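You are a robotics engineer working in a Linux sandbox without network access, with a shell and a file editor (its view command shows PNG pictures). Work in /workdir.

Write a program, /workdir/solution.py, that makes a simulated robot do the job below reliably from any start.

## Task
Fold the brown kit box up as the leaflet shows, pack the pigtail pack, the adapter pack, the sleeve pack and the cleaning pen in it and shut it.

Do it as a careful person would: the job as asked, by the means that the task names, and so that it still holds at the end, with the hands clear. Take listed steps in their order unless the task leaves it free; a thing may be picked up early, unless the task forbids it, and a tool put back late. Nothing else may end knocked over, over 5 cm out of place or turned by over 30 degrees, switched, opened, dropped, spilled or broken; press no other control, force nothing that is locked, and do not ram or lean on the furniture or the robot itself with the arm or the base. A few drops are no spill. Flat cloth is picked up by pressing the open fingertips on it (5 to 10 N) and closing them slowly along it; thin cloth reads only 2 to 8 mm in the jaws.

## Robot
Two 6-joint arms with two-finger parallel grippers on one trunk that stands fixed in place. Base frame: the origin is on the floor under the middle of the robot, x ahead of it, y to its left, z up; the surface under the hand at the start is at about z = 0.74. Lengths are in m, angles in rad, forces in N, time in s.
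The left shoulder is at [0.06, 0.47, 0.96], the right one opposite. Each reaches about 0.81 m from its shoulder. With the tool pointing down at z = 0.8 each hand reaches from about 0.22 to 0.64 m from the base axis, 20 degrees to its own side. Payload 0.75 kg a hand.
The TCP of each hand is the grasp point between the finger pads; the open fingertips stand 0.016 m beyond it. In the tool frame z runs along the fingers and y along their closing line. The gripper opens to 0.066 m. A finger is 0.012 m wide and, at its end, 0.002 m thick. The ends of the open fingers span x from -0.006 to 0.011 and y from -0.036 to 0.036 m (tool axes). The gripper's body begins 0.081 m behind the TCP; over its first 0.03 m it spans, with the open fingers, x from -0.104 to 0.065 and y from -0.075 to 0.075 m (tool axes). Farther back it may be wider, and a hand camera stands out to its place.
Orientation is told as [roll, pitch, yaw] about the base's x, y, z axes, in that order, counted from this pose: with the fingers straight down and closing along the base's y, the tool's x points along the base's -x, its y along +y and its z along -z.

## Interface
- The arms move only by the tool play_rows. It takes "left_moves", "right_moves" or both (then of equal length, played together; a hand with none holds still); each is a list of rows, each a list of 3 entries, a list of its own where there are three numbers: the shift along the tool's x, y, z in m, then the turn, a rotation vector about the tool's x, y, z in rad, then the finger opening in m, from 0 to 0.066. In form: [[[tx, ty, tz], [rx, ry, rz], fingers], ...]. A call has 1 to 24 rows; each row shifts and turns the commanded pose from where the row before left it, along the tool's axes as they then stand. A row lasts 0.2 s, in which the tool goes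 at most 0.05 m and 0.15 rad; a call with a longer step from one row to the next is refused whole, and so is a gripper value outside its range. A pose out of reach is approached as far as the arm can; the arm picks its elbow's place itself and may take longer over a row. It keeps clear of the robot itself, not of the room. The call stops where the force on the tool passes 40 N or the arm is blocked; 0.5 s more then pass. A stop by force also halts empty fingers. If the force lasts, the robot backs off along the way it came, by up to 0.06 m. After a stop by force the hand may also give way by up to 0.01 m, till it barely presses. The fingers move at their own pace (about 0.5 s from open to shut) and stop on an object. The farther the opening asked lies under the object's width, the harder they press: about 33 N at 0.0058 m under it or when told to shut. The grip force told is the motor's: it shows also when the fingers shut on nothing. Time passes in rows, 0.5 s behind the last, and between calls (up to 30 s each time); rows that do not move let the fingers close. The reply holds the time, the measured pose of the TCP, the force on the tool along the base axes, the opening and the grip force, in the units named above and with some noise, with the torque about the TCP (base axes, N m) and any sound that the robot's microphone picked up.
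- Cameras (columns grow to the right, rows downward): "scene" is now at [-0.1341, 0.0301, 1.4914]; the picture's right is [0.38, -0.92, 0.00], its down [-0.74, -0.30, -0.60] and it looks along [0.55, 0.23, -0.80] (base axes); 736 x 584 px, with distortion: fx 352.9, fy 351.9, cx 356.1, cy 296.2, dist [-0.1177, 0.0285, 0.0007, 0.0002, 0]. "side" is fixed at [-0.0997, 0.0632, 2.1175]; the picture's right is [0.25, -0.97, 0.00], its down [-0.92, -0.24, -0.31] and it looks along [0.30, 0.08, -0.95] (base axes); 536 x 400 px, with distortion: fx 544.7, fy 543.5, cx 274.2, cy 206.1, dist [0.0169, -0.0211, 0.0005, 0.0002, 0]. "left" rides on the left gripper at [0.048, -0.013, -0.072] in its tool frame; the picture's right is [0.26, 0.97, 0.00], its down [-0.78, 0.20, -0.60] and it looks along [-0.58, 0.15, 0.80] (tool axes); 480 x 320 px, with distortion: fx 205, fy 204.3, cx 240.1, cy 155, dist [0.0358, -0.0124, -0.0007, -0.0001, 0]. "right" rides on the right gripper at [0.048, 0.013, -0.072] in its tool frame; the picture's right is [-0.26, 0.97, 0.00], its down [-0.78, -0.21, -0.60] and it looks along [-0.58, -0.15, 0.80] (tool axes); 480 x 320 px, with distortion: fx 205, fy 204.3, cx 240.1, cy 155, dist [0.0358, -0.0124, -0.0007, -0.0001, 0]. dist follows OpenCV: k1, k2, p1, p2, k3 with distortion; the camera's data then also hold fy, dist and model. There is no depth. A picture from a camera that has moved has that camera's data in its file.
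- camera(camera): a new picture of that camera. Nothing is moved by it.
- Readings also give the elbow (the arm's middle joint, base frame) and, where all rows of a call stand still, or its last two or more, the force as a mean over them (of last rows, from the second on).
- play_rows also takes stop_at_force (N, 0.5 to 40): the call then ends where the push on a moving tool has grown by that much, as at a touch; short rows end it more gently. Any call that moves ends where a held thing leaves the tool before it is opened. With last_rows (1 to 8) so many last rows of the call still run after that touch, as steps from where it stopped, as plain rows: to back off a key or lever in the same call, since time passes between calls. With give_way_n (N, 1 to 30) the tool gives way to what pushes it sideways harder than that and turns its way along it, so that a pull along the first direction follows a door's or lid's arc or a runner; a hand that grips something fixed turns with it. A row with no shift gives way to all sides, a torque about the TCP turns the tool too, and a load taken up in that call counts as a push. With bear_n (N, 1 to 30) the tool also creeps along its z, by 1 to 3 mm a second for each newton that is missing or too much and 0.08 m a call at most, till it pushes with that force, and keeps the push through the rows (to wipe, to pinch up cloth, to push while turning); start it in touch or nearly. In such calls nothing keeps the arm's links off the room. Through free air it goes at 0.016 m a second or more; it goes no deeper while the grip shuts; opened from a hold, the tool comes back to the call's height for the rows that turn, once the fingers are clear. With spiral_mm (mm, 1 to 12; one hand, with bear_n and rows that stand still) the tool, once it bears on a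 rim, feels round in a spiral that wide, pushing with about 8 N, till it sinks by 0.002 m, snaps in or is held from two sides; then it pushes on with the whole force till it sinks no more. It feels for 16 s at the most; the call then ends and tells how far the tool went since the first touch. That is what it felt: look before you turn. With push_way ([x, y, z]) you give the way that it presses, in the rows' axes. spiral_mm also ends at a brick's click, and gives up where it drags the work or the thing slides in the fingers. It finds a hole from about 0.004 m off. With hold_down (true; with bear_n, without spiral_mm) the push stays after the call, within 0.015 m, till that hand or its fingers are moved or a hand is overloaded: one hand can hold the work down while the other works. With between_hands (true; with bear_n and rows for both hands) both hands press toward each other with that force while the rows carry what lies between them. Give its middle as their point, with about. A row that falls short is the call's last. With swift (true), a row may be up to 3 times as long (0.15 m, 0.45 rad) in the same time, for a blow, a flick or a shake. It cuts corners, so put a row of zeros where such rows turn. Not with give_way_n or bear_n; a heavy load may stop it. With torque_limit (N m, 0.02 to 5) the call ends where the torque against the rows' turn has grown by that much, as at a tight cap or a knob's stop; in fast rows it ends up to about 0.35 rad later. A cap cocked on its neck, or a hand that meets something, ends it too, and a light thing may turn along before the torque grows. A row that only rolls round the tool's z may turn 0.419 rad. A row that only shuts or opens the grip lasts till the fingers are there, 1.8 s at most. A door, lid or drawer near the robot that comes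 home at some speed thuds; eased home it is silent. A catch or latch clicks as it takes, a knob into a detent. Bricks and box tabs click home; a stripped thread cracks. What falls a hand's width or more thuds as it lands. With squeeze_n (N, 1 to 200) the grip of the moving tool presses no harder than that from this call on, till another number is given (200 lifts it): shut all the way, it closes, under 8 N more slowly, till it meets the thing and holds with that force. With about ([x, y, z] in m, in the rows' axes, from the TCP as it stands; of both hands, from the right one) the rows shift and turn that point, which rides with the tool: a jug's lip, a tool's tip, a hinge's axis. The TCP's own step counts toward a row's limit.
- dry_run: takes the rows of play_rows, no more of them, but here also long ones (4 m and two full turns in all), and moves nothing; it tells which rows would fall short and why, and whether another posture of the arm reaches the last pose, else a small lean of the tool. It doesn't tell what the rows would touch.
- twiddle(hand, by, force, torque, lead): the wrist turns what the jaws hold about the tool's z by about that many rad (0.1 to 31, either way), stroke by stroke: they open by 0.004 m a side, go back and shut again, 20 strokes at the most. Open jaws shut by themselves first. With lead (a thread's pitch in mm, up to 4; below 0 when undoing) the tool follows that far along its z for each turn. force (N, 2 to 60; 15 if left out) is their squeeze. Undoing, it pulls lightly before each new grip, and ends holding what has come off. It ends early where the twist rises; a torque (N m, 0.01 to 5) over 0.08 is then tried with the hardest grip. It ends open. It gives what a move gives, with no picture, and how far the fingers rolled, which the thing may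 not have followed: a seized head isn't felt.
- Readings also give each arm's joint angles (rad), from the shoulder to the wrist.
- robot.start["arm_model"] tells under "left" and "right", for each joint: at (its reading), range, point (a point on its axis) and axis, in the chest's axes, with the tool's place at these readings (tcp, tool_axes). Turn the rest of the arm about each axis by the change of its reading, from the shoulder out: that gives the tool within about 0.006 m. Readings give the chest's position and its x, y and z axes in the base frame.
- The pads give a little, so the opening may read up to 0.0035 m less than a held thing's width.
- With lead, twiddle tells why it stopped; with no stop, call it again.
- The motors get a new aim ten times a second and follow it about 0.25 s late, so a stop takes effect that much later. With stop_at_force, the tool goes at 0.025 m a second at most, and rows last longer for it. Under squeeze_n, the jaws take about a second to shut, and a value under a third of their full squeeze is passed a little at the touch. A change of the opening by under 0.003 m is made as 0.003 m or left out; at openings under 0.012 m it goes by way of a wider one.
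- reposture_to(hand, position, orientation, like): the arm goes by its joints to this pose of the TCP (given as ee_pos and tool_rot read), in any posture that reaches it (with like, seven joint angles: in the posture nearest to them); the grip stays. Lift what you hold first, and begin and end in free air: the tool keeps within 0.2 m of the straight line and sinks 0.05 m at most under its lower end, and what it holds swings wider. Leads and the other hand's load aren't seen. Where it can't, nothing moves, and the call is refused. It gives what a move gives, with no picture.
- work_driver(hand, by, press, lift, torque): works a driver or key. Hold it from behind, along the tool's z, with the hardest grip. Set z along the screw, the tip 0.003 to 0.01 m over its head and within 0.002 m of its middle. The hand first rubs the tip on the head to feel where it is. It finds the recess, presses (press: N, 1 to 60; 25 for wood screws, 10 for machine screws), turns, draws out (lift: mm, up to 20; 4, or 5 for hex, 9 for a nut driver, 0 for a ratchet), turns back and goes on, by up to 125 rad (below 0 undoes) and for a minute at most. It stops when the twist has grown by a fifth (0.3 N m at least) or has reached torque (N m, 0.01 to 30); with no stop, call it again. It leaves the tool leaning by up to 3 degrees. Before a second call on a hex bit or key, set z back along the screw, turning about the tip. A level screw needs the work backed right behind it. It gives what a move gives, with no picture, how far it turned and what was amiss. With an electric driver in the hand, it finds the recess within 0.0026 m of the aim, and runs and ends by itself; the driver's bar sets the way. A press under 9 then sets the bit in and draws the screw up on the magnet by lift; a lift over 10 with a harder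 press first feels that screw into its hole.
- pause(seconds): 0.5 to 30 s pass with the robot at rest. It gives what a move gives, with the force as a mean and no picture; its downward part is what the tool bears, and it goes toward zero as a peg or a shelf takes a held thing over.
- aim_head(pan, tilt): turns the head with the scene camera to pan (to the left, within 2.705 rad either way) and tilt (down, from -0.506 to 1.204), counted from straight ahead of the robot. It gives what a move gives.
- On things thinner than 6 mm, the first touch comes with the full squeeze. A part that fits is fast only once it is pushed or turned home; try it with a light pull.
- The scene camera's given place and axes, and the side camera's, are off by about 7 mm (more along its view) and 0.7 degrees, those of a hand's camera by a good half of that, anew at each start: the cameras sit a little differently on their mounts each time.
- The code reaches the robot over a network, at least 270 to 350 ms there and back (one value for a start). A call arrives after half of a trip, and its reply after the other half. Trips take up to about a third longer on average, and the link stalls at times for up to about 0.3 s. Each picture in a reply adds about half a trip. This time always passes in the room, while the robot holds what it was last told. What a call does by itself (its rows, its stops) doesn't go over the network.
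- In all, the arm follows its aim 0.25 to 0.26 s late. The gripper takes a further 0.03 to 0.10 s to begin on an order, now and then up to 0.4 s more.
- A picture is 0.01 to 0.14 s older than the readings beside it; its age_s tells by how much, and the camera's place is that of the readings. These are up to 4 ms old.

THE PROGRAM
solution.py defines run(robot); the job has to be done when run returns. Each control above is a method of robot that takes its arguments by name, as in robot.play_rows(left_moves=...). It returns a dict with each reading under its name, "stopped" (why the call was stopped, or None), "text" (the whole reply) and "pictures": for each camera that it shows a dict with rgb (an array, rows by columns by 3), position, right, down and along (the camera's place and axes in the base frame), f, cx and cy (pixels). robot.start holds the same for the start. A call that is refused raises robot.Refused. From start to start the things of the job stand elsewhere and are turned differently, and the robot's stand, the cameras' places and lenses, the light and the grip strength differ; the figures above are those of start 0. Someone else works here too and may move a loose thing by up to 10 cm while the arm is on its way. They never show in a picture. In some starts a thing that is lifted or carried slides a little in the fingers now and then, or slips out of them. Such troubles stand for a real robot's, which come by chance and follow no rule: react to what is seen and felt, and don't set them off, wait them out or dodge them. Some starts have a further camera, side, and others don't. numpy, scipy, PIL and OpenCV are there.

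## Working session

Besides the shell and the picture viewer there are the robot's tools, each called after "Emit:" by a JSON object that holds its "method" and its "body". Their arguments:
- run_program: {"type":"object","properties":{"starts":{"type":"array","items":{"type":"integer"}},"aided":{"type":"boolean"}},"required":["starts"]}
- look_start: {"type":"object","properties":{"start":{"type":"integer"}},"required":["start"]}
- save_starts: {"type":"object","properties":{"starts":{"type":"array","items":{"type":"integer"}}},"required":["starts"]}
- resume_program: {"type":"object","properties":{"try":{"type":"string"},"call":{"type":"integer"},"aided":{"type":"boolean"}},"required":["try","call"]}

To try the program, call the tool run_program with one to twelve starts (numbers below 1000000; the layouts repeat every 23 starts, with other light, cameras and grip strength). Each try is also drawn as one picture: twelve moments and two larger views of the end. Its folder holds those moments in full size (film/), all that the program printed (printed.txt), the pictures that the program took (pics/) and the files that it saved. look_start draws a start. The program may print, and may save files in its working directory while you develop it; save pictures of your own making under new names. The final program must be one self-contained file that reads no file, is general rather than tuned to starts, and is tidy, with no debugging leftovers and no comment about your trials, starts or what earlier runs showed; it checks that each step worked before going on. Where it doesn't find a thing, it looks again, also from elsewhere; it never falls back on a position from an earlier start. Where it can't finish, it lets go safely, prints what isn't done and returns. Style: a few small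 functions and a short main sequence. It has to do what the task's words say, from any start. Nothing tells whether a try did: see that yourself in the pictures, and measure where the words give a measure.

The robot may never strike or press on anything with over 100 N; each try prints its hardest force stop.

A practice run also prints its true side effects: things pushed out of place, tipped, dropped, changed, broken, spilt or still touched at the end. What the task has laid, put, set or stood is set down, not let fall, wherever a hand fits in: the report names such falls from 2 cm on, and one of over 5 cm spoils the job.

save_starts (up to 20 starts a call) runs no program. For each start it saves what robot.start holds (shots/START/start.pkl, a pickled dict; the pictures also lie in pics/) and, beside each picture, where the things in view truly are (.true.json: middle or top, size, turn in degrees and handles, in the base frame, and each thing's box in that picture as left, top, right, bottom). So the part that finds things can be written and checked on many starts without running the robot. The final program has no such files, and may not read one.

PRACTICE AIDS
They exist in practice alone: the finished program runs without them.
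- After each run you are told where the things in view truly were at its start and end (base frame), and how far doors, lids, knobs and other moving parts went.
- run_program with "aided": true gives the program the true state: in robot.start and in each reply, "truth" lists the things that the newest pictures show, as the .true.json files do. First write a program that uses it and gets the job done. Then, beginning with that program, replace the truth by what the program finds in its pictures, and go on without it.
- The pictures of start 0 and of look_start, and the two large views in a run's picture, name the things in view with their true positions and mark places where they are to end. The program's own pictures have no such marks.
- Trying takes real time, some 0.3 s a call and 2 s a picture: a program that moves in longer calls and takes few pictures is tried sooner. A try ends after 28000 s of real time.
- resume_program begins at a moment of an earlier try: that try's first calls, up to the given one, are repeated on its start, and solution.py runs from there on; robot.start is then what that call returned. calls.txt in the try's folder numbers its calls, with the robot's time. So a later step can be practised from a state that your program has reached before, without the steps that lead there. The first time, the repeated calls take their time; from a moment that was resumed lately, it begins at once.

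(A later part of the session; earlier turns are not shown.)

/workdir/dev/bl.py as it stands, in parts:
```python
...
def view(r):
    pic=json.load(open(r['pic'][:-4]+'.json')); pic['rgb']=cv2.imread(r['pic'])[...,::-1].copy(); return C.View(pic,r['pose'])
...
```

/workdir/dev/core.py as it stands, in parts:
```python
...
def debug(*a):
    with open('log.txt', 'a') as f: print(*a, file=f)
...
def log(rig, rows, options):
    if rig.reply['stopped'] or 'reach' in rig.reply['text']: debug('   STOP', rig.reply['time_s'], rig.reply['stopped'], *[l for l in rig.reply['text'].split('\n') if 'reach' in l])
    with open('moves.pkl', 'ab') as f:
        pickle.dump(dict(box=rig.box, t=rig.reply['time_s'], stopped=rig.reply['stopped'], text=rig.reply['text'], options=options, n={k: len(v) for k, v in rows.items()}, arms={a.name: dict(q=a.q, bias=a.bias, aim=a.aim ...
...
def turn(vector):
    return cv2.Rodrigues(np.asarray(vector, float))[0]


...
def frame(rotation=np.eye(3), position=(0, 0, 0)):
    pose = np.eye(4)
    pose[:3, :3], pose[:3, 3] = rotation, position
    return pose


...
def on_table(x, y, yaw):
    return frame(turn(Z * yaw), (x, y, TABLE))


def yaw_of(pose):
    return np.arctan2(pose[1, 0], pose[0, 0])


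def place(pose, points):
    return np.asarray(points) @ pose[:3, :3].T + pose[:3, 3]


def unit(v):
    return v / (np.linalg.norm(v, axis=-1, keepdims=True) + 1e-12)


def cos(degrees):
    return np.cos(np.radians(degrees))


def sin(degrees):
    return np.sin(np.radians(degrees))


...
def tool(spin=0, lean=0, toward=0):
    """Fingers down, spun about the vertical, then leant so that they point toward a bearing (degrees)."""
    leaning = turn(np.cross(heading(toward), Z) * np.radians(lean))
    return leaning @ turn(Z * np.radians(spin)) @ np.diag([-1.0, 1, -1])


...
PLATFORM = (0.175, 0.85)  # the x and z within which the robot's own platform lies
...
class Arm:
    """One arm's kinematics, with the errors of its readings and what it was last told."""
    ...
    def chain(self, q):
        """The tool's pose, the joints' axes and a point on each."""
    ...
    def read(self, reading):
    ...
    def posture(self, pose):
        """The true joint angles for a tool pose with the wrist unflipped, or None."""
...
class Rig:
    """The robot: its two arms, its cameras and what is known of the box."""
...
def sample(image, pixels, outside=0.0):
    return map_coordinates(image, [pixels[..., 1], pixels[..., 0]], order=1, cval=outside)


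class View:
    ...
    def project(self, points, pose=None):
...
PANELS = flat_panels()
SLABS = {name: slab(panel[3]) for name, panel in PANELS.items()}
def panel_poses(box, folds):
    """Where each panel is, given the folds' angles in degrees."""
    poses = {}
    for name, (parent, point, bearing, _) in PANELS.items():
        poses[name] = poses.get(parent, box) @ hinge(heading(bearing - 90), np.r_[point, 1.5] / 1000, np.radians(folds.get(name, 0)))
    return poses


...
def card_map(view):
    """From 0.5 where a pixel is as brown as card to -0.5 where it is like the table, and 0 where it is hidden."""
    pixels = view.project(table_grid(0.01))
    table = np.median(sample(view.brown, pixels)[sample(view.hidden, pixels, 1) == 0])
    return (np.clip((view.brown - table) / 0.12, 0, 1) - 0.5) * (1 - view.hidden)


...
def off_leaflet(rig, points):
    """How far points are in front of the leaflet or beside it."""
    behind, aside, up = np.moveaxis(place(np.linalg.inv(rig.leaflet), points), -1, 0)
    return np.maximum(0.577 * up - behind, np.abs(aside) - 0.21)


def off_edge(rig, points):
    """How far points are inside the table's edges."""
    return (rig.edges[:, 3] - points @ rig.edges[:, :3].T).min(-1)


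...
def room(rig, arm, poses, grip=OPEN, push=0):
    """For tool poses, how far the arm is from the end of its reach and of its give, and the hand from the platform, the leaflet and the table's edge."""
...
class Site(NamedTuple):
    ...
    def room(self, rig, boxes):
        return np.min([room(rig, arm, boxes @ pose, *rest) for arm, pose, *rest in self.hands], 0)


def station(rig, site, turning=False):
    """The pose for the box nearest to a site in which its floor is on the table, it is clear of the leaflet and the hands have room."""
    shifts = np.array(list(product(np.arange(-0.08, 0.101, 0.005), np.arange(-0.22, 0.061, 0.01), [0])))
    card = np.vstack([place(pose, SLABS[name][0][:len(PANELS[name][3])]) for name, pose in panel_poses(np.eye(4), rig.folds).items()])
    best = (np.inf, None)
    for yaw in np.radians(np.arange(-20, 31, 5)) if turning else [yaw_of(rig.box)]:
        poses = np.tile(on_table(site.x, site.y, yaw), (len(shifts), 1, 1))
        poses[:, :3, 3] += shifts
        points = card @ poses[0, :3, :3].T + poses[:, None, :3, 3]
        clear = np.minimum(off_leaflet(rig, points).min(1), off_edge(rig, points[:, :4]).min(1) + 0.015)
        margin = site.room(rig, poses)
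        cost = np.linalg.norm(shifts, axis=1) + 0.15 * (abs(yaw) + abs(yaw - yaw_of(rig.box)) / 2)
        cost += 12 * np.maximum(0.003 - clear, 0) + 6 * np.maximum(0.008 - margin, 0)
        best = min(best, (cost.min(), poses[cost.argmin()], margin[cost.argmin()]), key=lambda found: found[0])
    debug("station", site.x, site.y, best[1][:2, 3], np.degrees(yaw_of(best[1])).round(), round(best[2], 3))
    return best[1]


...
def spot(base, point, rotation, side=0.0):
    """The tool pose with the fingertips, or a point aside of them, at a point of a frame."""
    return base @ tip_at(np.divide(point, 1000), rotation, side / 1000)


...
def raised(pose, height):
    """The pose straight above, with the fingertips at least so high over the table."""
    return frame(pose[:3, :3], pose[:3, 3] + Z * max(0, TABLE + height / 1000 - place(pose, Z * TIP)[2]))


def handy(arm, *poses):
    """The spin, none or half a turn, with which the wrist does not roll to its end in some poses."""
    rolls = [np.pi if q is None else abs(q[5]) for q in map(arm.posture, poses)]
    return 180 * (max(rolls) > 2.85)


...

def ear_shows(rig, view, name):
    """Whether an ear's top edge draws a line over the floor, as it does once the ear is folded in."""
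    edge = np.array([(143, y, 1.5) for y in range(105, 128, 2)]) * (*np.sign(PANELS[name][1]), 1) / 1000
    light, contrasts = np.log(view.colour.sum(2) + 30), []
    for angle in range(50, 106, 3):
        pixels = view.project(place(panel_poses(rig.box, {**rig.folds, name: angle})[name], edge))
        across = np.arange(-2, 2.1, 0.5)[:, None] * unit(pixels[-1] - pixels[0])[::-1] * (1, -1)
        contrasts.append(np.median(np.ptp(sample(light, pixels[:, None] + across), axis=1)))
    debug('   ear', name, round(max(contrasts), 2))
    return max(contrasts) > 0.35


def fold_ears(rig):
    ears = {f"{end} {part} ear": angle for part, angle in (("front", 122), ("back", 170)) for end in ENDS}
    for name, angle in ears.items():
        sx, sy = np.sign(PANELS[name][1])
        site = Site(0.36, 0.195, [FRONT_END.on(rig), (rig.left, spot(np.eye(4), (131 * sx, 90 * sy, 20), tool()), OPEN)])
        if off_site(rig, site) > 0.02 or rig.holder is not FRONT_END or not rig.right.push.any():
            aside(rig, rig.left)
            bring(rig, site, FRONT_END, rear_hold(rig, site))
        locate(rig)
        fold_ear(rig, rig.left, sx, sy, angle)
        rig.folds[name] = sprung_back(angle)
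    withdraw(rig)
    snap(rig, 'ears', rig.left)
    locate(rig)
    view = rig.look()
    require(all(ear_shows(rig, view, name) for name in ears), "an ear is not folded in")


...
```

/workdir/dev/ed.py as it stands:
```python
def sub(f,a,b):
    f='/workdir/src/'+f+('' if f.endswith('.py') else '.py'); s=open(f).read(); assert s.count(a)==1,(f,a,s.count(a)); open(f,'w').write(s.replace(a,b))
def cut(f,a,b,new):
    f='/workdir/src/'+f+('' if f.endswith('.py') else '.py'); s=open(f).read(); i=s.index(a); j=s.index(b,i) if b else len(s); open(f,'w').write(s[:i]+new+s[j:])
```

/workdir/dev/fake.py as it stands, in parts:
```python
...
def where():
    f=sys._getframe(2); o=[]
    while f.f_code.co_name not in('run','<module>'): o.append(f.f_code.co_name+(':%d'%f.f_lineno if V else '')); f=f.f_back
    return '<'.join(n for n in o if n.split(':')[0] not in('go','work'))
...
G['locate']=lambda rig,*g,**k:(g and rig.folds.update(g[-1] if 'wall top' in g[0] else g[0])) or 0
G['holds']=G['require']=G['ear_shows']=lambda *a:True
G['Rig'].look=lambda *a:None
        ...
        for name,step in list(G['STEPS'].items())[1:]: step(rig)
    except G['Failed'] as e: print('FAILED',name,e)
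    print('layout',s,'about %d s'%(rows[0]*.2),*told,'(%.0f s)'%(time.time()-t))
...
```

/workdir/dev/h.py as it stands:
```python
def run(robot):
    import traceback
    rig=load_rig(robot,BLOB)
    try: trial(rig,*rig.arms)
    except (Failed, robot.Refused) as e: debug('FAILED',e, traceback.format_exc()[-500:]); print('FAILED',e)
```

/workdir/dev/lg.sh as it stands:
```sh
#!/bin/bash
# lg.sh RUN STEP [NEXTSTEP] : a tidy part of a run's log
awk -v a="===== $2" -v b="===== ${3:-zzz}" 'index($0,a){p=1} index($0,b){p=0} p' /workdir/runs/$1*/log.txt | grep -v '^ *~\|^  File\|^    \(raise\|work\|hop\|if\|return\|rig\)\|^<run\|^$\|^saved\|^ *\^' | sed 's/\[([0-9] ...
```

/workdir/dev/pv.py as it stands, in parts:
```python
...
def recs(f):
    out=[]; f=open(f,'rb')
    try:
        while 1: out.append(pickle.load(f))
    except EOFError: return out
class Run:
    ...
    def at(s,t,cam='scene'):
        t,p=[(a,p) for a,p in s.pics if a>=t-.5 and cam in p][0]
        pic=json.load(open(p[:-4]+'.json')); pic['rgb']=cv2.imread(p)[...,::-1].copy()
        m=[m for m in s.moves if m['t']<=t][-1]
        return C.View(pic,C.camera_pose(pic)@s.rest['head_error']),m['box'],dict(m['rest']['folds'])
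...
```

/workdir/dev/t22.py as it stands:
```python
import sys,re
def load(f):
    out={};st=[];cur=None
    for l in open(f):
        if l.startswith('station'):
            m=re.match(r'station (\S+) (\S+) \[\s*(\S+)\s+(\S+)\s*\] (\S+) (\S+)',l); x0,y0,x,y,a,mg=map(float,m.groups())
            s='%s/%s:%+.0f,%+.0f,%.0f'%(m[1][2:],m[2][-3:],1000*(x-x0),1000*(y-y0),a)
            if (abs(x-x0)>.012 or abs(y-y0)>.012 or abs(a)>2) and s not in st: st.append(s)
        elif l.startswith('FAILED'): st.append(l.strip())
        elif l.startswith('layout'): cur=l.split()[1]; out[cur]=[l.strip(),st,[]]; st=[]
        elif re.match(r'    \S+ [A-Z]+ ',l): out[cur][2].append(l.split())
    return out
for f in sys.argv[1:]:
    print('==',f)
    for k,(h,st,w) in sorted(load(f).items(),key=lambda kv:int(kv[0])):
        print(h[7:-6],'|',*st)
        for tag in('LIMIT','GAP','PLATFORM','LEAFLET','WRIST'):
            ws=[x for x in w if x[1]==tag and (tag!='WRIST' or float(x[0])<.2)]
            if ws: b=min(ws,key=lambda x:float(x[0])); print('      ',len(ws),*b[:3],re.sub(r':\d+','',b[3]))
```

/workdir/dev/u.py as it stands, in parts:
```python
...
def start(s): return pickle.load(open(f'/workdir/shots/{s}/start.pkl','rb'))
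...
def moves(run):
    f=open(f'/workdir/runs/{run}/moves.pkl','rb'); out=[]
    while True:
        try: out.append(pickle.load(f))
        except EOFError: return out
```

```bash
cd /workdir/dev; python3 - <<'E'
from ed import *
cut('58_room','def station(',None,'''def misfit(rig, site, boxes):
    """How far poses of the box are from a site; much more where the hands lack room, the floor is off the table or the card meets something."""
    card = np.vstack([place(pose, SLABS[name][0][:len(PANELS[name][3])]) for name, pose in panel_poses(np.eye(4), rig.folds).items()])
    points = card @ np.swapaxes(boxes[:, :3, :3], 1, 2) + boxes[:, None, :3, 3]
    platform = np.where(card[:, 2] > 0.015, points[..., 0] - PLATFORM[0], 1)
    clear = np.minimum(np.minimum(platform, off_leaflet(rig, points)).min(1), off_edge(rig, points[:, :4]).min(1) + 0.015)
    distance = np.linalg.norm(boxes[:, :2, 3] - (site.x, site.y), axis=1)
    return distance + 12 * np.maximum(0.003 - clear, 0) + 6 * np.maximum(0.008 - site.room(rig, boxes), 0)


def station(rig, site, turning=False):
    """The pose for the box that serves a site best."""
    shifts = np.array(list(product(np.arange(-0.08, 0.101, 0.005), np.arange(-0.22, 0.061, 0.01), [0])))
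    found = []
    for yaw in np.radians(np.arange(-20, 36, 5)) if turning else [yaw_of(rig.box)]:
        boxes = np.tile(on_table(site.x, site.y, yaw), (len(shifts), 1, 1))
        boxes[:, :3, 3] += shifts
        cost = misfit(rig, site, boxes) + 0.15 * (abs(yaw) + abs(yaw - yaw_of(rig.box)) / 2)
        found.append((cost.min(), boxes[cost.argmin()]))
    best = min(found, key=lambda choice: choice[0])[1]
    debug("station", site.x, site.y, best[:2, 3], np.degrees(yaw_of(best)).round(), round(float(site.room(rig, best)), 3))
    return best


def off_site(rig, site):
    """How much is to be gained by sliding the box without a turn."""
    best = station(rig, site)
    now, then = misfit(rig, site, np.array([rig.box, best]))
    return min(now - then, np.linalg.norm((best - rig.box)[:3, 3]))
''')
cut('60_fold','def ear_shows','def fold_ears','''def ear_is_in(rig, view, name):
    """Whether an ear is folded in: a far one then bares the table, and the top edge of a near one draws its line over the floor."""
    def pixels(x, ys, angle):
        points = np.array([(x, y, 1.5) for y in ys]) * (*np.sign(PANELS[name][1]), 1) / 1000
        return view.project(place(panel_poses(rig.box, {**rig.folds, name: angle})[name], points))

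    def line(angle):
        edge = pixels(143, range(105, 128, 2), angle)
        across = np.arange(-2, 2.1, 0.5)[:, None] * unit(edge[-1] - edge[0])[::-1] * (1, -1)
        return np.median(np.ptp(np.log(sample(view.colour.sum(2), edge[:, None] + across) + 30), axis=1))

    debug('   ear', name, np.median(sample(card_map(view), pixels(120, range(120, 134), 0))).round(2), round(max(map(line, range(50, 106, 3))) - max(map(line, range(-6, 7, 3))), 2))
    if name.startswith("far"):
        return np.median(sample(card_map(view), pixels(120, range(120, 134), 0))) <= 0
    return max(map(line, range(50, 106, 3))) > max(map(line, range(-6, 7, 3))) - 0.1


''')
sub('60_fold','all(ear_shows(','all(ear_is_in(')
E
sed -i "s/G\['ear_shows'\]/G['ear_is_in']/" fake.py; cd ..; ./mk.py; cd dev; cat > t38.py <<'E'
from pv import *
import re
T={};F={}
for d in sorted(glob.glob('/workdir/runs/12[136]_start*')):
    txt=open(d+'/log.txt').read(); r=Run(d.split('/')[-1]); L=recs(d+'/looks.pkl')
    for D,pat in((T,r'(?m)^ *(\d+) ears '),(F,r'(?m)^ *(\d+) near side ')):
        for t in re.findall(pat,txt):
            t=float(t); l=[l for l in L if l['t'] and l['t']>=t-.6 and l['arm'] is None][:2]
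            if len(l)<2: continue
            v=r.at(l[0]['t'],'scene')[0]; rig=C.Rig.__new__(C.Rig); rig.box,rig.folds=l[1]['box'],l[1]['folds']
            for n in ('near front ear','far front ear','near back ear','far back ear'): D.setdefault(n,[]).append(C.ear_is_in(rig,v,n))
for n in T: print(n,sum(T[n]),len(T[n]),sum(F[n]),len(F[n]))
E
python3 t38.py; cd ..; python3 dev/fake.py 4 -v | grep -v "^ *[0-9.-]* [A-Z]\|pressed\|lag" | uniq | head -90
```

```text
near front ear 34 34 4 34
far front ear 34 34 0 34
near back ear 34 34 24 34
far back ear 34 34 0 34
station 0.345 0.195 [0.285 0.175] 35.0 0.012
station 0.345 0.195 [ 0.37  -0.025] 10.0 -0.059
station 0.399 0.195 [0.384 0.065] 35.0 -0.001
station 0.399 0.195 [0.369 0.075] 35.0 0.01
station 0.345 0.195 [0.285 0.175] 35.0 0.012
station 0.399 0.195 [0.369 0.075] 35.0 0.01
station 0.36 0.19 [0.38 0.  ] 20.0 0.008
items {'pig': array([0.601, 0.156, 2.758]), 'ada': array([ 0.544, -0.006,  3.107]), 'sle': array([ 0.568, -0.161,  2.025]), 'cle': array([ 0.45 , -0.175, -1.274])}
   spots cleaning pen [(array([ 0.56 , -0.255,  0.785]), np.float64(-0.002)), (array([ 0.59 , -0.225,  0.785]), np.float64(-0.002))]
   spots adapter pack [(array([ 0.545, -0.255,  0.785]), np.float64(-0.003)), (array([ 0.53 , -0.27 ,  0.785]), np.float64(-0.006))]
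   spots sleeve pack [(array([ 0.59 , -0.165,  1.571]), np.float64(0.003)), (array([ 0.59 , -0.18 ,  1.571]), np.float64(0.002))]
blocking [(np.float64(-0.105), 'cleaning pen'), (np.float64(-0.049), 'adapter pack'), (np.float64(-0.004), 'sleeve pack')] [('cleaning pen', array([ 0.56 , -0.255])), ('adapter pack', array([ 0.545, -0.255])), ('sleeve pack', array([ 0.59 , -0.165]))]
items {'pig': array([0.601, 0.156, 2.758]), 'ada': array([ 0.544, -0.006,  3.107]), 'sle': array([ 0.568, -0.161,  2.025]), 'cle': array([ 0.56 , -0.255, -2.356])}
   spots adapter pack [(array([ 0.5  , -0.27 ,  0.785]), np.float64(-0.018)), (array([ 0.545, -0.225,  0.785]), np.float64(-0.018))]
   spots sleeve pack [(array([ 0.59 , -0.15 ,  1.571]), np.float64(-0.001)), (array([ 0.59 , -0.15 ,  2.356]), np.float64(-0.001))]
blocking [(np.float64(-0.049), 'adapter pack'), (np.float64(-0.004), 'sleeve pack')] [('adapter pack', array([0.515, 0.195])), ('sleeve pack', array([ 0.59, -0.15]))]
items {'pig': array([0.601, 0.156, 2.758]), 'ada': array([0.516, 0.196, 2.356]), 'sle': array([ 0.568, -0.161,  2.025]), 'cle': array([ 0.56 , -0.255, -2.356])}
   spots sleeve pack [(array([ 0.59 , -0.15 ,  1.571]), np.float64(-0.001)), (array([ 0.59 , -0.15 ,  2.356]), np.float64(-0.001))]
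   spots adapter pack [(array([ 0.5  , -0.27 ,  0.785]), np.float64(-0.018)), (array([ 0.545, -0.225,  0.785]), np.float64(-0.018))]
blocking [(np.float64(-0.004), 'sleeve pack'), (np.float64(-0.002), 'adapter pack')] [('sleeve pack', array([ 0.59, -0.15]))]
items {'pig': array([0.601, 0.156, 2.758]), 'ada': array([0.516, 0.196, 2.356]), 'sle': array([ 0.589, -0.15 ,  1.571]), 'cle': array([ 0.56 , -0.255, -2.356])}
   spots adapter pack [(array([ 0.5  , -0.27 ,  0.785]), np.float64(-0.018)), (array([ 0.545, -0.225,  0.785]), np.float64(-0.018))]
blocking [(np.float64(-0.002), 'adapter pack')] []
station 0.345 0.195 [0.285 0.175] 35.0 0.012
station 0.345 0.195 [ 0.37  -0.025] 10.0 -0.059
station 0.345 0.195 [0.285 0.175] 35.0 0.012
station 0.345 0.195 [0.27  0.175] 32.0 0.03
station 0.345 0.195 [0.285 0.175] 35.0 0.012
station 0.345 0.195 [ 0.37  -0.025] 10.0 -0.059
station 0.345 0.195 [0.285 0.175] 35.0 0.012
station 0.399 0.195 [0.384 0.065] 35.0 -0.001
station 0.399 0.195 [0.369 0.075] 35.0 0.01
station 0.36 0.195 [0.355 0.085] 35.0 0.009
station 0.36 0.195 [0.345 0.095] 35.0 0.014
FAILED fold the ears in the left hand does not reach [0.471 0.075 0.793]
layout 4 about 295 s cleR adaL sleR (9 s)
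```

```bash
cd /workdir; sed -i "s/    except G\['Failed'\] as e: print('FAILED',name,e)/    except G['Failed'] as e:\n        print('FAILED',name,e,rig.box[:2,3],np.degrees(G['yaw_of'](rig.box)))\n        if V: import traceback; traceback.print_exc(file=sys.stdout)/" dev/fake.py; python3 dev/fake.py 4 -v | tail -42 | grep -v "^    \|pressed"
```

```text
   lag left [0. 0. 0.] [0.369 0.075] 35.0
station 0.399 0.195 [0.369 0.075] 35.0 0.01
station 0.399 0.195 [0.369 0.075] 35.0 0.01
station 0.36 0.195 [0.355 0.085] 35.0 0.009
station 0.36 0.195 [0.355 0.085] 35.0 0.009
station 0.36 0.195 [0.355 0.085] 35.0 0.009
station 0.36 0.195 [0.355 0.085] 35.0 0.009
station 0.36 0.195 [0.355 0.085] 35.0 0.009
   lag right [0. 0. 0.] [0.355 0.085] 35.0
station 0.36 0.195 [0.355 0.085] 35.0 0.009
station 0.36 0.195 [0.355 0.085] 35.0 0.009
station 0.36 0.195 [0.345 0.095] 35.0 0.014
FAILED fold the ears in the left hand does not reach [0.471 0.075 0.793] [0.355 0.085] 35.0
Traceback (most recent call last):
  File "/workdir/dev/fake.py", line 62, in <module>
  File "solution.py", line 1385, in fold_ears
  File "solution.py", line 1354, in fold_ear
  File "/workdir/dev/fake.py", line 20, in move
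  File "solution.py", line 293, in plan
  File "solution.py", line 322, in swing
s.Failed: the left hand does not reach [0.471 0.075 0.793]
layout 4 about 295 s cleR adaL sleR (9 s)
```

```bash
cd /workdir/dev; cat > t39.py <<'E'
from pv import *
import u
from core import *
rig=Rig(type('R',(),dict(start=u.start(4)))()); rig.box=on_table(.355,.085,np.radians(35)); arm=rig.left; sx,sy=1,-1
def behind(a, upright, gap, grip, half=0):
    up, inward = np.array([sx * cos(upright), 0, sin(upright)]), np.array([-sx * sin(upright), 0, cos(upright)])
    way, back = cos(a) * sy * Y + sin(a) * inward, sin(a) * sy * Y - cos(a) * inward
    point = np.array([sx * 91.5, sy * 88.2, 1.5]) + 26 * up + 35 * way + gap * back
    return spot(rig.box, point, tool(sx * sy * min(a * 2 / 3, 90) + half), cos(half) * sy * grip / 2)
stages = np.array([(0, 72, 16, 66), (90, 72, 9, 62), (135, 78, 4, 40), (150, 86, 3, 26), (168, 90, 2, 13)])
print(arm.limits.T, arm.points[:2])
for p in [behind(0,72,33,66),raised(behind(0,72,33,66),85)]+[behind(a, *(np.interp(a, stages[:, 0], s) for s in stages.T[1:])) for a in np.linspace(0, 122, 11)]:
    q=arm.posture(p); w=p[:3,3]-.2*p[:3,2]-arm.points[1]
    print(p[:3,3].round(3),(1000*place(np.linalg.inv(rig.box),p[:3,3])).round(),np.linalg.norm(w).round(3),None if q is None else q.round(2))
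E
python3 t39.py
```

```text
[[-3.0543 -1.8151  0.0349 -3.0543 -1.8326 -3.0543]
 [ 3.0543  1.2217  3.1067  3.0543  2.1991  3.0543]] [[0.06   0.4699 0.9119]
 [0.06   0.4699 0.96  ]]
[0.514 0.086 0.773] [131. -90.  33.] 0.595 [0.7  1.16 0.58 0.   1.4  1.31]
[0.514 0.086 0.842] [131. -90. 102.] 0.6 [0.7  1.1  0.47 0.   1.57 1.31]
[0.501 0.077 0.778] [115. -90.  38.] 0.591 [0.73 1.12 0.64 0.   1.38 1.34]
[0.499 0.072 0.781] [111. -93.  41.] 0.593 [0.74 1.14 0.61 0.   1.4  1.2 ]
[0.497 0.069 0.784] [107. -95.  44.] 0.594 [0.74 1.14 0.6  0.   1.41 1.07]
[0.494 0.066 0.786] [103. -95.  46.] 0.593 [0.75 1.13 0.61 0.   1.41 0.93]
[0.49  0.065 0.789] [ 99. -94.  49.] 0.591 [0.75 1.11 0.64 0.   1.4  0.8 ]
[0.486 0.066 0.791] [ 96. -91.  51.] 0.588 [0.76 1.08 0.68 0.   1.38 0.66]
[0.482 0.067 0.793] [ 94. -88.  53.] 0.584 [0.76 1.05 0.73 0.   1.36 0.52]
[0.479 0.07  0.794] [ 93. -83.  54.] 0.58 [0.76 1.03 0.78 0.   1.33 0.38]
[0.475 0.072 0.794] [ 91. -79.  54.] 0.576 [0.76 1.   0.83 0.   1.31 0.24]
[0.471 0.075 0.793] [ 89. -75.  53.] 0.571 [0.77 0.98 0.87 0.   1.29 0.1 ]
[0.468 0.078 0.791] [ 89. -71.  51.] 0.567 [ 0.76  0.96  0.92 -0.    1.26 -0.04]
```

```bash
cd /workdir/dev; python3 - <<'E'
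from ed import *
sub('59_moves','''    rolls = [np.pi if q is None else abs(q[5]) for q in map(arm.posture, poses)]
    return 180 * (max(rolls) > 2.85)
''','''    turned = [arm.posture(pose @ frame(turn(Z * np.pi))) for pose in poses]
    return 180 * any(q is not None and abs(q[5]) < 0.29 for q in turned)
''')
sub('60_fold','if off_site(rig, site) > 0.02 or rig.holder','if off_site(rig, site) > 0.02 or site.room(rig, rig.box) < 0.003 or rig.holder')
E
cd ..; ./mk.py; python3 dev/fake.py 4 -v | grep -v "pressed\|spots\|^items\|^blocking" | uniq | tail -n +8 | grep -v "^station" | head -60;  (python3 dev/fake.py 0 1 2 3 5 6 7 8 9 10 11 > /tmp/f1.txt & python3 dev/fake.py 12 13 14 15 16 17 18 19 20 21 22 > /tmp/f2.txt; wait); cat /tmp/f1.txt /tmp/f2.txt > /tmp/f.txt; python3 dev/t22.py /tmp/f.txt | tail -30
```

```text
   lag right [0. 0. 0.] [0.27  0.175] 32.0
   lag right [0. 0. 0.] [0.285 0.175] 35.0
   lag left [0. 0. 0.] [0.285 0.175] 35.0
   lag left [0. 0. 0.] [0.369 0.075] 35.0
   lag right [0. 0. 0.] [0.355 0.085] 35.0
   lag right [0. 0. 0.] [0.345 0.095] 35.0
   lag right [0. 0. 0.] [0.41  0.045] 35.0
   lag right [0. 0. 0.] [0.325 0.105] 35.0
   lag left [0. 0. 0.] [0.38 0.  ] 20.0
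   lag right [0. 0. 0.] [0.38 0.  ] 20.0
   squeezed -2 0.010000000000000002 5
   lag left [0. 0. 0.] [0.325 0.04 ] 20.0
   lag left [0. 0. 0.] [ 0.445 -0.11 ] 20.0
   lag left [0. 0. 0.] [ 0.425 -0.08 ] 10.0
   lag right [0. 0. 0.] [ 0.425 -0.08 ] 10.0
   lag left [0. 0. 0.] [ 0.468 -0.135] 20.0
   lag right [0. 0. 0.] [ 0.468 -0.135] 20.0
   lag right [0. 0. 0.] [ 0.43 -0.07] 20.0
layout 4 about 1124 s cleR adaL sleR adaL pigL sleR cleR (17 s)
    0.29 WRIST l carry:1648<carry2:48<move_item:1681<clear_table:1726
    0.29 WRIST l set_grip:1070<release:1096<carry:1651<carry2:48<move_item:1681<clear_table:1726
    0.116 WRIST r+l slide:1175<bring:1191<place_blank:1330
    0.147 WRIST l let_go:1076<slide:1178<bring:1191<place_blank:1330
    0.212 WRIST l aside:1104<bring:1192<place_blank:1330
    0.299 WRIST l slide:1175<bring:1194<raise_side:1338
    0.288 WRIST l press:1142<hold:1154<bring:1185<pack_one:1737<pack:1755
    0.287 WRIST l press:1144<hold:1154<bring:1185<pack_one:1737<pack:1755
    0.232 WRIST l slide:1175<bring:1194<pack_one:1737<pack:1755
    0.258 WRIST l let_go:1076<slide:1178<bring:1194<pack_one:1737<pack:1755
    0.257 WRIST l hop:1084<hold:1152<bring:1197<pack_one:1737<pack:1755
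    0.241 WRIST l press:1142<hold:1154<bring:1197<pack_one:1737<pack:1755
    0.23 WRIST l press:1144<hold:1154<bring:1197<pack_one:1737<pack:1755
    0.233 WRIST l let_go:1076<aside:1102<find_items:1573<pack_one:1740<pack:1755
    0.257 WRIST l hop:1084<hold:1152<bring:1185<settle:1316<fold_flap:1774
    0.241 WRIST l press:1142<hold:1154<bring:1185<settle:1316<fold_flap:1774
    0.23 WRIST l press:1144<hold:1154<bring:1185<settle:1316<fold_flap:1774
    0.231 WRIST l slide:1175<bring:1194<settle:1316<fold_flap:1774
    0.248 WRIST l push_over:1266<pushed:1280<fold:1289<fold_flap:1775
    0.294 WRIST l push_over:1273<pushed:1280<fold:1289<fold_flap:1775
    0.299 WRIST l press:1142<hold:1154<bring:1185<settle:1316<fold_wing:1782
    0.001 LEAFLET l push_over:1266<pushed:1280<fold:1289<fold_wing:1783
    0.231 WRIST l swing_lid:1840<shut:1897
    0.273 WRIST l swing_lid:1845<shut:1897
    0.299 WRIST l swing_lid:1852<shut:1897
    0.234 WRIST l tuck:1883<shut:1898
== /tmp/f.txt
0 about 872 s pigR sleR cleR adaR cleR pigR sleR  |
1 about 828 s cleR adaR sleR cleR pigR  |
       3 0.128 WRIST r press<hold<bring<place_blank
2 about 831 s sleR cleR sleR adaR pigR  |
3 about 807 s cleR sleR adaR pigR |
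5 about 808 s cleR pigR adaR sleR  |
6 about 878 s adaR sleR draw-pig pigR cleR sleL adaR  |
7 about 821 s cleR sleR pigR cleR adaR  |
8 about 831 s adaR adaR cleR pigR sleR  |
9 about 825 s adaR draw-cle cleR pigR sleR  |
10 about 866 s cleR draw-ada draw-ada adaR pigR cleR sleR  |
11 about 799 s adaR cleR pigR sleR  |
       3 0.158 WRIST r press<hold<bring<place_blank
12 about 898 s pigR pigR adaR cleR sleR  | 399/195:-20,-20,5 399/195:-30,-30,10
13 about 881 s draw-pig draw-pig pigR cleR pigR sleR adaR cleR  |
14 about 805 s pigR sleR adaR cleR |
15 about 871 s cleR sleR draw-pig pigR sleR adaR cleR  |
16 about 830 s draw-cle cleR pigR adaR sleR  |
17 about 834 s cleR adaR cleR sleR pigR  |
18 about 850 s adaR sleR sleR pigR cleR adaR  |
19 about 810 s adaR cleR pigR sleR  |
20 about 905 s adaR cleR sleR cleR adaR pigR  |
21 about 865 s pigR adaR cleR sleR  |
22 about 889 s draw-pig pigR sleR adaR adaR pigR sleR cleR  |
```

```bash
cd /workdir; for s in 186 187 189 190 191 192 193 194 195 196; do echo "== $s"; grep -n "=====\|STOP\|FAILED\|out of step\|seated" runs/126_start$s/log.txt | awk '/=====/{step=$2} /seated/{n[step]++} /STOP/{print "  "step, $3, $7, $8} /FAILED|out of step/{print "  "step, substr($0,1,90)} END{for(k in n) if(n[k]>2) printf "%s:%d ",k,n[k]; print ""}'; done
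```

```text
== 186
  crease 493.7 12 (left
  crease 499.5 3 (left

== 187
  crease 503.3 12 (left

== 189
  crease 480.9 3 (left
  crease 185:   out of step right [-0.0037  0.0053  0.0163]
  crease 570.2 8 (right
  crease 187:FAILED crease the wall top the right hand was stopped: stopped in row 8 (right hand): 
  crease 228:   out of step right [0.0003 0.0059 0.0198]
  lock_front 795.9 8 (right
  lock_front 258:FAILED lock the front wall the right hand was stopped: stopped in row 8 (right hand): 
  lock_front 263:   out of step right [0.0009 0.0038 0.0176]
crease:4 
== 190
  crease 611.0 12 (left
  pack 987.5 7 (right
near_side:3 
== 191
  crease 521.3 12 (left

== 192
  crease 481.8 3 (left
  crease 542.0 12 (left
crease:3 
== 193
  crease 524.6 12 (left
  crease 529.0 5 (left
  crease 555.9 6 (left

== 194
  crease 489.5 12 (left
  crease 495.5 3 (left
  crease 545.4 3 (left
  lock_front 728.0 3 (left
  shut 413:FAILED shut the box the lid has not come over the tray 

== 195
  crease 499.9 12 (left

== 196
  crease 467.2 12 (left
```

```bash
cd /workdir; W=140 dev/lg.sh 126_start189 crease lock_front | grep -v "^station\|pressed left" | head -40; W=140 dev/lg.sh 126_start189 lock_front pack | head -14;  W=160 dev/lg.sh 126_start194 shut | head -30
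```

```text
===== crease
located [0.365 0.194] -4.1 {}  
located [0.365 0.194] -4.0 {}  
   pressed right 16 10.0 [ 3.4  6.4 15.3]
   lag left [2. 5. 1.] [0.36 0.19] 0.0
   lag right [-3.  3.  1.] [0.36 0.19] 0.0
located [0.363 0.192] -2.7 {}  
located [0.363 0.192] -2.7 {}  
 480 seated gf 9.6 shift -3.6  [54 -3 -1] [-6 -3  5] F [25 -4 -1] w60.5 
   STOP 480.9 stopped in row 3 (left hand): the force on the tool passed its limit at 40 N
 486 lifted gf 0.1  [  9 -24  49] [-47 -27  58] F [13 -6  0] w56.3 
located [0.363 0.2  ] -1.6 {}  
   lag left [-1. -1.  1.] [0.37 0.19] -2.0
located [0.373 0.191] -0.5 {}  
   lag left [ 2.  0. -0.] [0.36 0.19] -0.0
located [0.358 0.191] -1.0 {}  
   lag left [-1.  0.  1.] [0.37 0.19] -1.0
located [0.374 0.189] -0.4 {}  
   lag left [1. 1. 0.] [0.36 0.19] -0.0
located [0.359 0.192] -1.0 {}  
located [0.359 0.192] -1.0 {}  
   out of step right [-0.0037  0.0053  0.0163]
   STOP 570.2 stopped in row 8 (right hand): the force on the tool passed its limit at 40 N
FAILED crease the wall top the right hand was stopped: stopped in row 8 (right hand): the force on the tool passed its limit at 40 N
located [0.355 0.187] -1.4 {}  
   lag left [-4.  1. -0.] [0.37 0.19] -1.0
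located [0.372 0.19 ] -0.7 {}  
   lag left [-2.  4. -1.] [0.36 0.19] -1.0
located [0.358 0.191] -1.1 {}  
located [0.358 0.191] -1.1 {}  
 642 seated gf 10.7 shift -1.5  [56  3  1] [-4  2  8] F [19  1 -3] w60.9 
 645 lifted gf 0.0  [  8 -25  53] [-47 -28  62] F [13 -6  1] w55.9 
located [0.357 0.189] -0.9 {}  
   lag left [-3.  1.  0.] [0.37 0.19] -1.0
located [0.373 0.19 ] -0.1 {}  
   lag left [ 0.  2. -0.] [0.36 0.19] -0.0
located [0.358 0.192] -0.4 {}  
located [0.358 0.192] -0.3 {}  
   out of step right [0.0003 0.0059 0.0198]
 701 seated gf 10.9 shift -3.2  [55 -2 -1] [-6 -2  5] F [21 -2  4] w61.0 
===== lock_front
located [0.355 0.19 ] -0.8 {}  
station 0.36 0.19 [0.36 0.19] 0.0 0.006
located [0.356 0.191] -0.7 {}  
   pressed left 20 11.7 [-0.1 -0.6 26.4]
station 0.36 0.19 [0.36 0.19] -1.0 0.006
located [0.356 0.19 ] -0.8 {'front wall': 2}  
located [0.356 0.19 ] -0.8 {}  
   STOP 795.9 stopped in row 8 (right hand): the force on the tool passed its limit at 40 N
FAILED lock the front wall the right hand was stopped: stopped in row 8 (right hand): the force on the tool passed its limit at 40 N
   out of step right [0.0009 0.0038 0.0176]
located [0.351 0.186] -1.1 {}  
station 0.36 0.19 [0.36 0.19] 0.0 0.006
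located [0.35  0.186] -1.2 {}  
===== shut
   pressed right 9 6.5 [ 0.8 -0.3  3.1]
1371 147  [-36 -30 135] F [-7  8  1] w0.0 
located [ 0.412 -0.103] -1.3 {'lid': 82, 'flap': 44}  
FAILED shut the box the lid has not come over the tray 
located [ 0.375 -0.104] -1.1 {'back wall': 48, 'lid': 36, 'flap': 61}  
   pressed right 9 6.5 [ 4.5  3.5 12.2]
1426 147  [-33 -29 136] F [-6  8  2] w0.0 
located [ 0.388 -0.102] -1.1 {'lid': 73, 'flap': 56}  
1433 158  [-46 -44 111] F [-6  9  4] w0.0 
1438 on flap  [ 24 -97 103] [ 24 -46 110] F [1 0 2] w51.7 
1447 backed  [ 51 102  44] [ -8 102  43] F [-6  6  4] w59.8 
1456 in -1.0  [ 25 -78  65] [ 25 -53  85] F [ 1 -1 -3] w32.6 
1466 home  [ 25 -91  54] [ 26 -55  54] F [1 1 7] w35.7 
1478 shut  [-150  432  320] [-122  485  320] F [ 4 -3  2] w59.8 
located [ 0.377 -0.104] -1.3 {'back wall': 85, 'lid': 92, 'flap': 90}  
```

```bash
cd /workdir; cat dev/tr.py; python3 dev/tr.py 126_start189 555 575 r; python3 dev/tr.py 126_start189 783 800 r; grep -n "^items" runs/126_start189/log.txt | head -3
```

```text
"""tips in the base frame (mm): tr.py RUN t0 t1"""
import sys; sys.path.insert(0,'/workdir/dev')
from pv import *
d=glob.glob('/workdir/runs/%s*'%sys.argv[1])[0]
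for m in recs(d+'/moves.pkl'):
    if float(sys.argv[2])<=m['t']<=float(sys.argv[3]):
        s='%.0f'%m['t']
        for n,a in m['arms'].items():
            if len(sys.argv)>4 and n[0] not in sys.argv[4]: continue
            tip=C.place(a['pose'],C.Z*C.TIP)-(0,0,.74); cmd=C.place(a['command'],C.Z*C.TIP)-(0,0,.74)
            s+=' %s%s %s lead %s p%s F%s w%.0f'%(n[0].upper(),m['n'].get(n+'_moves',''),*(','.join('%.0f'%x for x in v) for v in (tip*1000,(cmd-tip)*1000,a['push'],a['force'])),a['width']*1000)
        print(s,(m['stopped'] or '')[:30],'REACH' if 'out of reach' in m['text'] else '')
555 R 351,15,101 lead -1,-4,3 p0,0,0 F2,1,1 w56  
559 R 351,15,101 lead -1,-4,3 p0,0,0 F1,0,-1 w56  
560 R 351,15,101 lead -1,-4,3 p0,0,0 F1,0,-0 w56  
562 R 351,15,101 lead -1,-4,3 p0,0,0 F0,2,0 w56  
563 R 351,15,101 lead -1,-4,3 p0,0,0 F0,2,0 w56  
565 R1 351,15,101 lead -1,-4,3 p0,0,0 F1,0,-1 w56  
566 R1 354,7,70 lead -5,1,15 p0,0,0 F-6,-9,0 w56  
568 R5 354,2,0 lead -7,4,10 p0,0,0 F-2,-4,7 w56  
570 R12 355,6,0 lead -36,57,32 p0,11,-3 F6,8,3 w60 stopped in row 8 (right hand): 
572 R 355,6,0 lead -4,-5,-0 p0,0,0 F5,8,2 w60  
574 R3 352,9,2 lead -4,1,11 p0,0,0 F8,12,-4 w66  
785 R 253,-353,327 lead 0,-6,4 p0,0,0 F1,0,-1 w56  
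786 R 253,-353,327 lead 0,-6,4 p0,0,0 F1,2,0 w56  
788 R1 253,-354,328 lead 0,-6,4 p0,0,0 F1,2,-1 w56  
792 R14 336,30,81 lead -4,7,13 p0,0,0 F-4,-7,2 w56  
793 R4 336,29,21 lead -7,5,9 p0,0,0 F-0,2,3 w56  
796 R19 340,34,13 lead -34,70,38 p0,11,-3 F6,10,-1 w55 stopped in row 8 (right hand): 
798 R 339,35,14 lead -7,-3,-3 p0,0,0 F3,6,-1 w58  
800 R3 339,37,20 lead -3,4,10 p0,0,0 F3,5,-6 w66  
26:items {'cle': array([ 0.358, -0.213,  0.005]), 'ada': array([ 0.24 , -0.308, -0.704]), 'pig': array([ 0.499, -0.23 , -1.132]), 'sle': array([ 0.387, -0.343, -0.085])}
331:items {'cle': array([ 0.358, -0.213,  0.005]), 'ada': array([ 0.24 , -0.306, -0.664]), 'pig': array([ 0.498, -0.23 , -1.092]), 'sle': array([ 0.387, -0.343, -0.085])}
```

```bash
cd /workdir; grep -H "out of step" runs/1[0-2]*/log.txt | sed 's/runs\///; s/\/log.txt//' | tail -50; grep -l "overload" runs/1[0-2]*/moves.pkl | head -30
```

```text
122_start170:   out of step right [-0.0453  0.0412  0.0651]
123_start181:   out of step left [-0.0163 -0.0052 -0.0005]
123_start181:   out of step left [-0.0172 -0.0041  0.0019]
123_start181:   out of step left [ 0.0102 -0.0211 -0.0079]
123_start181:   out of step left [-0.0327  0.0197  0.0136]
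123_start181:   out of step left [ 0.0198 -0.0251 -0.0148]
126_start189:   out of step right [-0.0037  0.0053  0.0163]
126_start189:   out of step right [0.0003 0.0059 0.0198]
126_start189:   out of step right [0.0009 0.0038 0.0176]
```

```bash
cd /workdir; grep -B12 -A3 "out of step" runs/122_start170/log.txt | cut -c1-170; cd dev; cat > t40.py <<'E'
from pv import *
import re,collections
pat=collections.Counter()
for d in sorted(glob.glob('/workdir/runs/12[0-6]_start*')):
    try: M=recs(d+'/moves.pkl')
    except Exception: continue
    for m in M:
        for l in m['text'].split('\n'):
            if not re.match(r'(left|right)_|time_s|chest|head pan',l): pat[re.sub(r'-?[\d.]+','#',l)[:200]]+=1
for k,v in pat.most_common(30): print(v,k)
E
python3 t40.py
```

```text
located [ 0.386 -0.105] -2.1 {} [(235, 2860)] 
station 0.388 -0.11 [ 0.388 -0.11 ] -2.0 0.018
station 0.388 -0.11 [ 0.388 -0.11 ] -2.0 0.018
located [ 0.376 -0.103] -0.2 {} [(221, 2924)] 
1005 seated gf 0.1 shift -10.0  [-46 -12  11] [ 9 -9  4] F [ 2 -2 -2] w55.8 
1008 lifted gf 0.0  [-54  -9  39] [ 2 -7 33] F [ 0  0 -6] w55.8 
located [ 0.376 -0.103] -0.2 {} [(135, 2024)] 
station 0.388 -0.11 [ 0.388 -0.11 ] -0.0 0.01
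station 0.388 -0.11 [ 0.388 -0.11 ] -0.0 0.01
station 0.388 -0.11 [ 0.388 -0.11 ] -0.0 0.01
   lag right 11
located [ 0.38  -0.101] -0.4 {} [(135, 1972)] 
   out of step right [-0.0453  0.0412  0.0651]
located [ 0.38  -0.101] -0.4 {} [(147, 2117)] 
   pressed right 20 9.6 [ 2.9  5.5 23.7]
station 0.388 -0.11 [ 0.388 -0.11 ] -0.0 0.011
14727 stops so far: #, the hardest at # N
12467 right joints allow a turn about the tool's z of: [#, #]
12143 left joints allow a turn about the tool's z of: [#, #]
72 stopped in row # (left hand): the force on the tool passed its limit at # N (the readings are from after the stop); the commanded pose is now the measured one
34 heard: click, click
30 stopped in row # (right hand): the force on the tool passed its limit at # N (the readings are from after the stop); the commanded pose is now the measured one
11 right hand out of reach, approached as far as the arm can: row # (row #: the arm would meet the robot's body; short by # m and # rad)
4 left hand out of reach, approached as far as the arm can: row # (row #: the arm would meet the robot's body; short by # m and # rad)
4 stopped in row # (left hand): the held thing left the tool; the commanded pose is now the measured one
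4 stopped in row # (right hand): the held thing left the tool; the commanded pose is now the measured one
3 stopped in row # (left hand): the arm was blocked; the commanded pose is now the measured one
1 stopped in row # (left hand): the arm was blocked (hand on something outside); the commanded pose is now the measured one
1 left hand out of reach, approached as far as the arm can: row # (row #: the arm would meet the other arm; short by # m and # rad)
1 left hand out of reach, approached as far as the arm can: row # (row #: the arm can't take that pose from this posture; short by # m and # rad)
1 heard: thud, thud
1 heard: thud
```

```bash
cd /workdir/dev; cat > t41.py <<'E'
from pv import *
d=glob.glob('/workdir/runs/%s*'%sys.argv[1])[0]; n=sys.argv[4]
import u
r=pickle.load(open(d+'/place.pkl','rb')); A=C.Arm.__new__(C.Arm); A.__dict__.update([a for a in r['arms'] if a['name']==n][0])
for m in recs(d+'/moves.pkl'):
    if float(sys.argv[2])<=m['t']<=float(sys.argv[3]) and (n+'_moves' in m['n'] or m['stopped']):
        a=m['arms'][n]; tip=lambda q:C.place(A.chain(q+A.offset)[0],C.Z*C.TIP)-(0,0,.74)
        print('%.0f'%m['t'],m['n'].get(n+'_moves'),(1000*tip(a['aim'])).round(),'miss',(1000*(tip(a['q'])-tip(a['aim']))).round(),'q-aim',(1000*(a['q']-a['aim'])).round(),'slack',a['slack'].round(1)[:3],'bias',(1000*a['bias']).round()[:3],a['push'].round(),(m['stopped'] or '')[:28])
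E
python3 t41.py 126_start189 465 570 right
```

```text
471 1 [ 260. -360.  323.] miss [-4.  6. -0.] q-aim [  4.  -8.   8.  30.  -7. -24.] slack [-1. -1. -1.] bias [ 3. -5.  6.] [0. 0. 0.] 
474 13 [355.   9.  85.] miss [-6.  2. -1.] q-aim [  1.  -4.  12.  29.  -9. -32.] slack [ 1.  1. -1.] bias [ 3. -5.  6.] [0. 0. 0.] 
476 5 [355.   9.  14.] miss [-5.  1. -0.] q-aim [  0.  -3.   8.  27.  -1. -30.] slack [1. 1. 1.] bias [ 3. -5.  6.] [0. 0. 0.] 
480 12 [355.  18.   2.] miss [-3.  5. -0.] q-aim [  6.  -2.   5.  11. -20. -13.] slack [ 1. -1. -1.] bias [ 3. -4.  4.] [ 1. 11. -3.] 
481 11 [356.  41.  45.] miss [ -0. -13. -35.] q-aim [ -13.  -21.  168.   11. -171.  -42.] slack [ 0.8  1.  -1. ] bias [ 3. -4.  4.] [0. 7. 0.] stopped in row 3 (left hand)
486 12 [356.  41.  45.] miss [-25.  27.   9.] q-aim [ 48. -17.   9.  31. -52. -17.] slack [ 0.8  1.  -1. ] bias [ 3. -4.  4.] [0. 7. 0.] 
489 11 [355.   9.  14.] miss [-5.  2.  2.] q-aim [ -1. -12.  20.  31. -13. -27.] slack [-1.  1.  1.] bias [ 3. -4.  4.] [0. 0. 0.] 
491 3 [355.   9.  85.] miss [-5.  3.  3.] q-aim [ -0. -16.  22.  31. -19. -23.] slack [-1. -1. -1.] bias [ 3. -4.  4.] [0. 0. 0.] 
565 1 [355.   9.  85.] miss [-4.  6. 16.] q-aim [  1. -37.  16.  30. -15. -24.] slack [-1. -1. -1.] bias [ 3. -4.  4.] [0. 0. 0.] 
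566 1 [356.   9.  85.] miss [ -2.  -2. -15.] q-aim [ 1. 28. -3. -1.  0.  0.] slack [-1.  1. -1.] bias [ 3. -4.  4.] [0. 0. 0.] 
568 5 [356.   9.  14.] miss [ -2.  -7. -14.] q-aim [-2. 21.  9. -4.  1. -1.] slack [-1.  1.  1.] bias [ 3. -4.  4.] [0. 0. 0.] 
```

```bash
cd /workdir; python3 dev/tr.py 126_start186 478 503 lr; python3 dev/tr.py 126_start195 488 503 lr; python3 dev/tr.py 126_start190 975 992 r; python3 dev/tr.py 126_start194 722 732 lr
```

```text
479 L9 360,204,3 lead 2,6,-8 p0,0,-10 F0,0,11 w0 R 261,-356,318 lead 6,-4,5 p0,0,0 F2,2,-2 w0  
481 L4 360,204,2 lead -3,12,-18 p0,0,-22 F-1,2,30 w0 R 261,-356,318 lead 6,-4,5 p0,0,0 F1,1,-1 w0  
483 L4 360,203,2 lead -17,-6,-15 p-0,-7,-22 F2,11,25 w0 R 261,-356,318 lead 6,-4,5 p0,0,0 F1,0,-1 w0  
484 L1 360,203,2 lead -17,-6,-14 p-0,-7,-21 F0,10,25 w0 R 261,-356,318 lead 6,-4,5 p0,0,0 F2,1,-0 w0  
485 L 360,203,2 lead -17,-6,-14 p-0,-7,-21 F-0,10,26 w0 R1 261,-356,318 lead 6,-4,5 p0,0,0 F1,0,-1 w0  
489 L 360,203,2 lead -17,-6,-15 p-0,-7,-21 F0,9,25 w0 R13 352,12,83 lead 2,4,-2 p0,0,0 F-7,-10,0 w56  
490 L 360,202,2 lead -17,-5,-15 p-0,-7,-21 F0,10,25 w0 R5 353,13,15 lead -1,-0,-9 p0,0,0 F1,3,2 w56  
494 L 361,201,5 lead -18,-3,-17 p-0,-7,-21 F0,-1,2 w0 R12 357,23,2 lead -28,42,21 p0,11,-3 F1,0,-1 w56 stopped in row 12 (left hand): 
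496 L7 360,202,3 lead -7,-6,-10 p-0,-6,-18 F-5,8,24 w0 R 357,23,2 lead 2,3,-2 p0,0,0 F0,1,-0 w56  
498 L 360,202,3 lead -7,-6,-10 p-0,-6,-18 F-6,10,25 w0 R5 355,26,2 lead -28,36,10 p0,11,-3 F-2,-18,4 w59  
500 L 360,204,3 lead -8,-8,-10 p-0,-6,-18 F1,2,4 w0 R11 357,28,9 lead -20,43,38 p0,7,0 F2,5,1 w57 stopped in row 3 (left hand):  
502 L6 361,204,3 lead -9,-6,-8 p-0,-5,-15 F0,6,17 w0 R 357,28,8 lead 1,3,-2 p0,0,0 F3,4,1 w56  
489 L4 360,204,2 lead -27,-8,-16 p-0,-7,-22 F-1,10,26 w0 R 258,-358,323 lead 1,-4,1 p0,0,0 F2,2,-1 w0  
490 L1 360,203,2 lead -27,-8,-15 p-0,-7,-21 F-0,8,21 w0 R 258,-358,323 lead 1,-4,1 p0,0,0 F2,2,-0 w0  
491 L 360,202,3 lead -26,-8,-16 p-0,-7,-21 F0,9,22 w0 R1 258,-359,323 lead 1,-4,1 p0,0,0 F1,1,-1 w0  
495 L 360,202,3 lead -26,-7,-16 p-0,-7,-21 F1,8,20 w0 R13 352,13,86 lead -4,-2,-5 p0,0,0 F-5,-9,-1 w56  
497 L 360,201,2 lead -26,-7,-15 p-0,-7,-21 F1,8,21 w0 R5 352,11,13 lead -6,-3,-7 p0,0,0 F-0,-0,3 w56  
500 L 361,200,5 lead -27,-6,-18 p-0,-7,-21 F1,0,1 w0 R12 354,25,2 lead -30,36,22 p0,11,-3 F-1,-1,-1 w56 stopped in row 12 (left hand): 
502 L7 360,202,3 lead -22,-5,-13 p-0,-6,-18 F-0,4,22 w0 R 354,24,2 lead -3,-2,-2 p0,0,0 F-4,-5,1 w56  
976 R13 476,-68,109 lead 9,-3,1 p0,0,0 F-9,-11,1 w66  
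977 R3 478,-65,77 lead 6,-7,-5 p0,0,0 F0,1,2 w66  
981 R7 500,-81,8 lead 7,-5,-3 p0,0,0 F-9,-9,3 w66  
984 R9 502,-80,8 lead 5,-7,-3 p0,0,0 F-7,-7,3 w47  
988 R24 477,-63,98 lead -155,94,-10 p0,0,0 F-4,-6,0 w18 stopped in row 7 (right hand): 
989 R3 477,-63,99 lead 8,-6,5 p0,0,0 F-3,-4,-2 w56  
990 R3 473,-60,124 lead 6,-4,16 p0,0,0 F1,0,-4 w56  
722 L5 415,92,21 lead 4,-3,-2 p0,0,-2 F-6,5,5 w17 R 358,96,60 lead 7,-4,12 p0,0,0 F2,4,-6 w33  
724 L1 414,92,21 lead 2,-1,-4 p0,0,-3 F-3,3,8 w17 R 358,96,61 lead 7,-4,11 p0,0,0 F2,4,-5 w33  
726 L2 414,93,18 lead 2,-3,-2 p0,0,-4 F-1,0,6 w18 R 358,96,62 lead 6,-4,10 p0,0,0 F2,4,-5 w33  
728 L 414,93,18 lead 2,-3,-2 p0,0,-4 F0,-1,3 w17 R11 345,101,47 lead -1,-29,-50 p0,3,-24 F-0,0,0 w21 stopped in row 3 (left hand):  
729 L2 414,93,18 lead 1,1,-4 p0,0,-3 F5,-4,9 w17 R 345,101,47 lead 4,-4,2 p0,0,0 F0,0,-0 w21  
```

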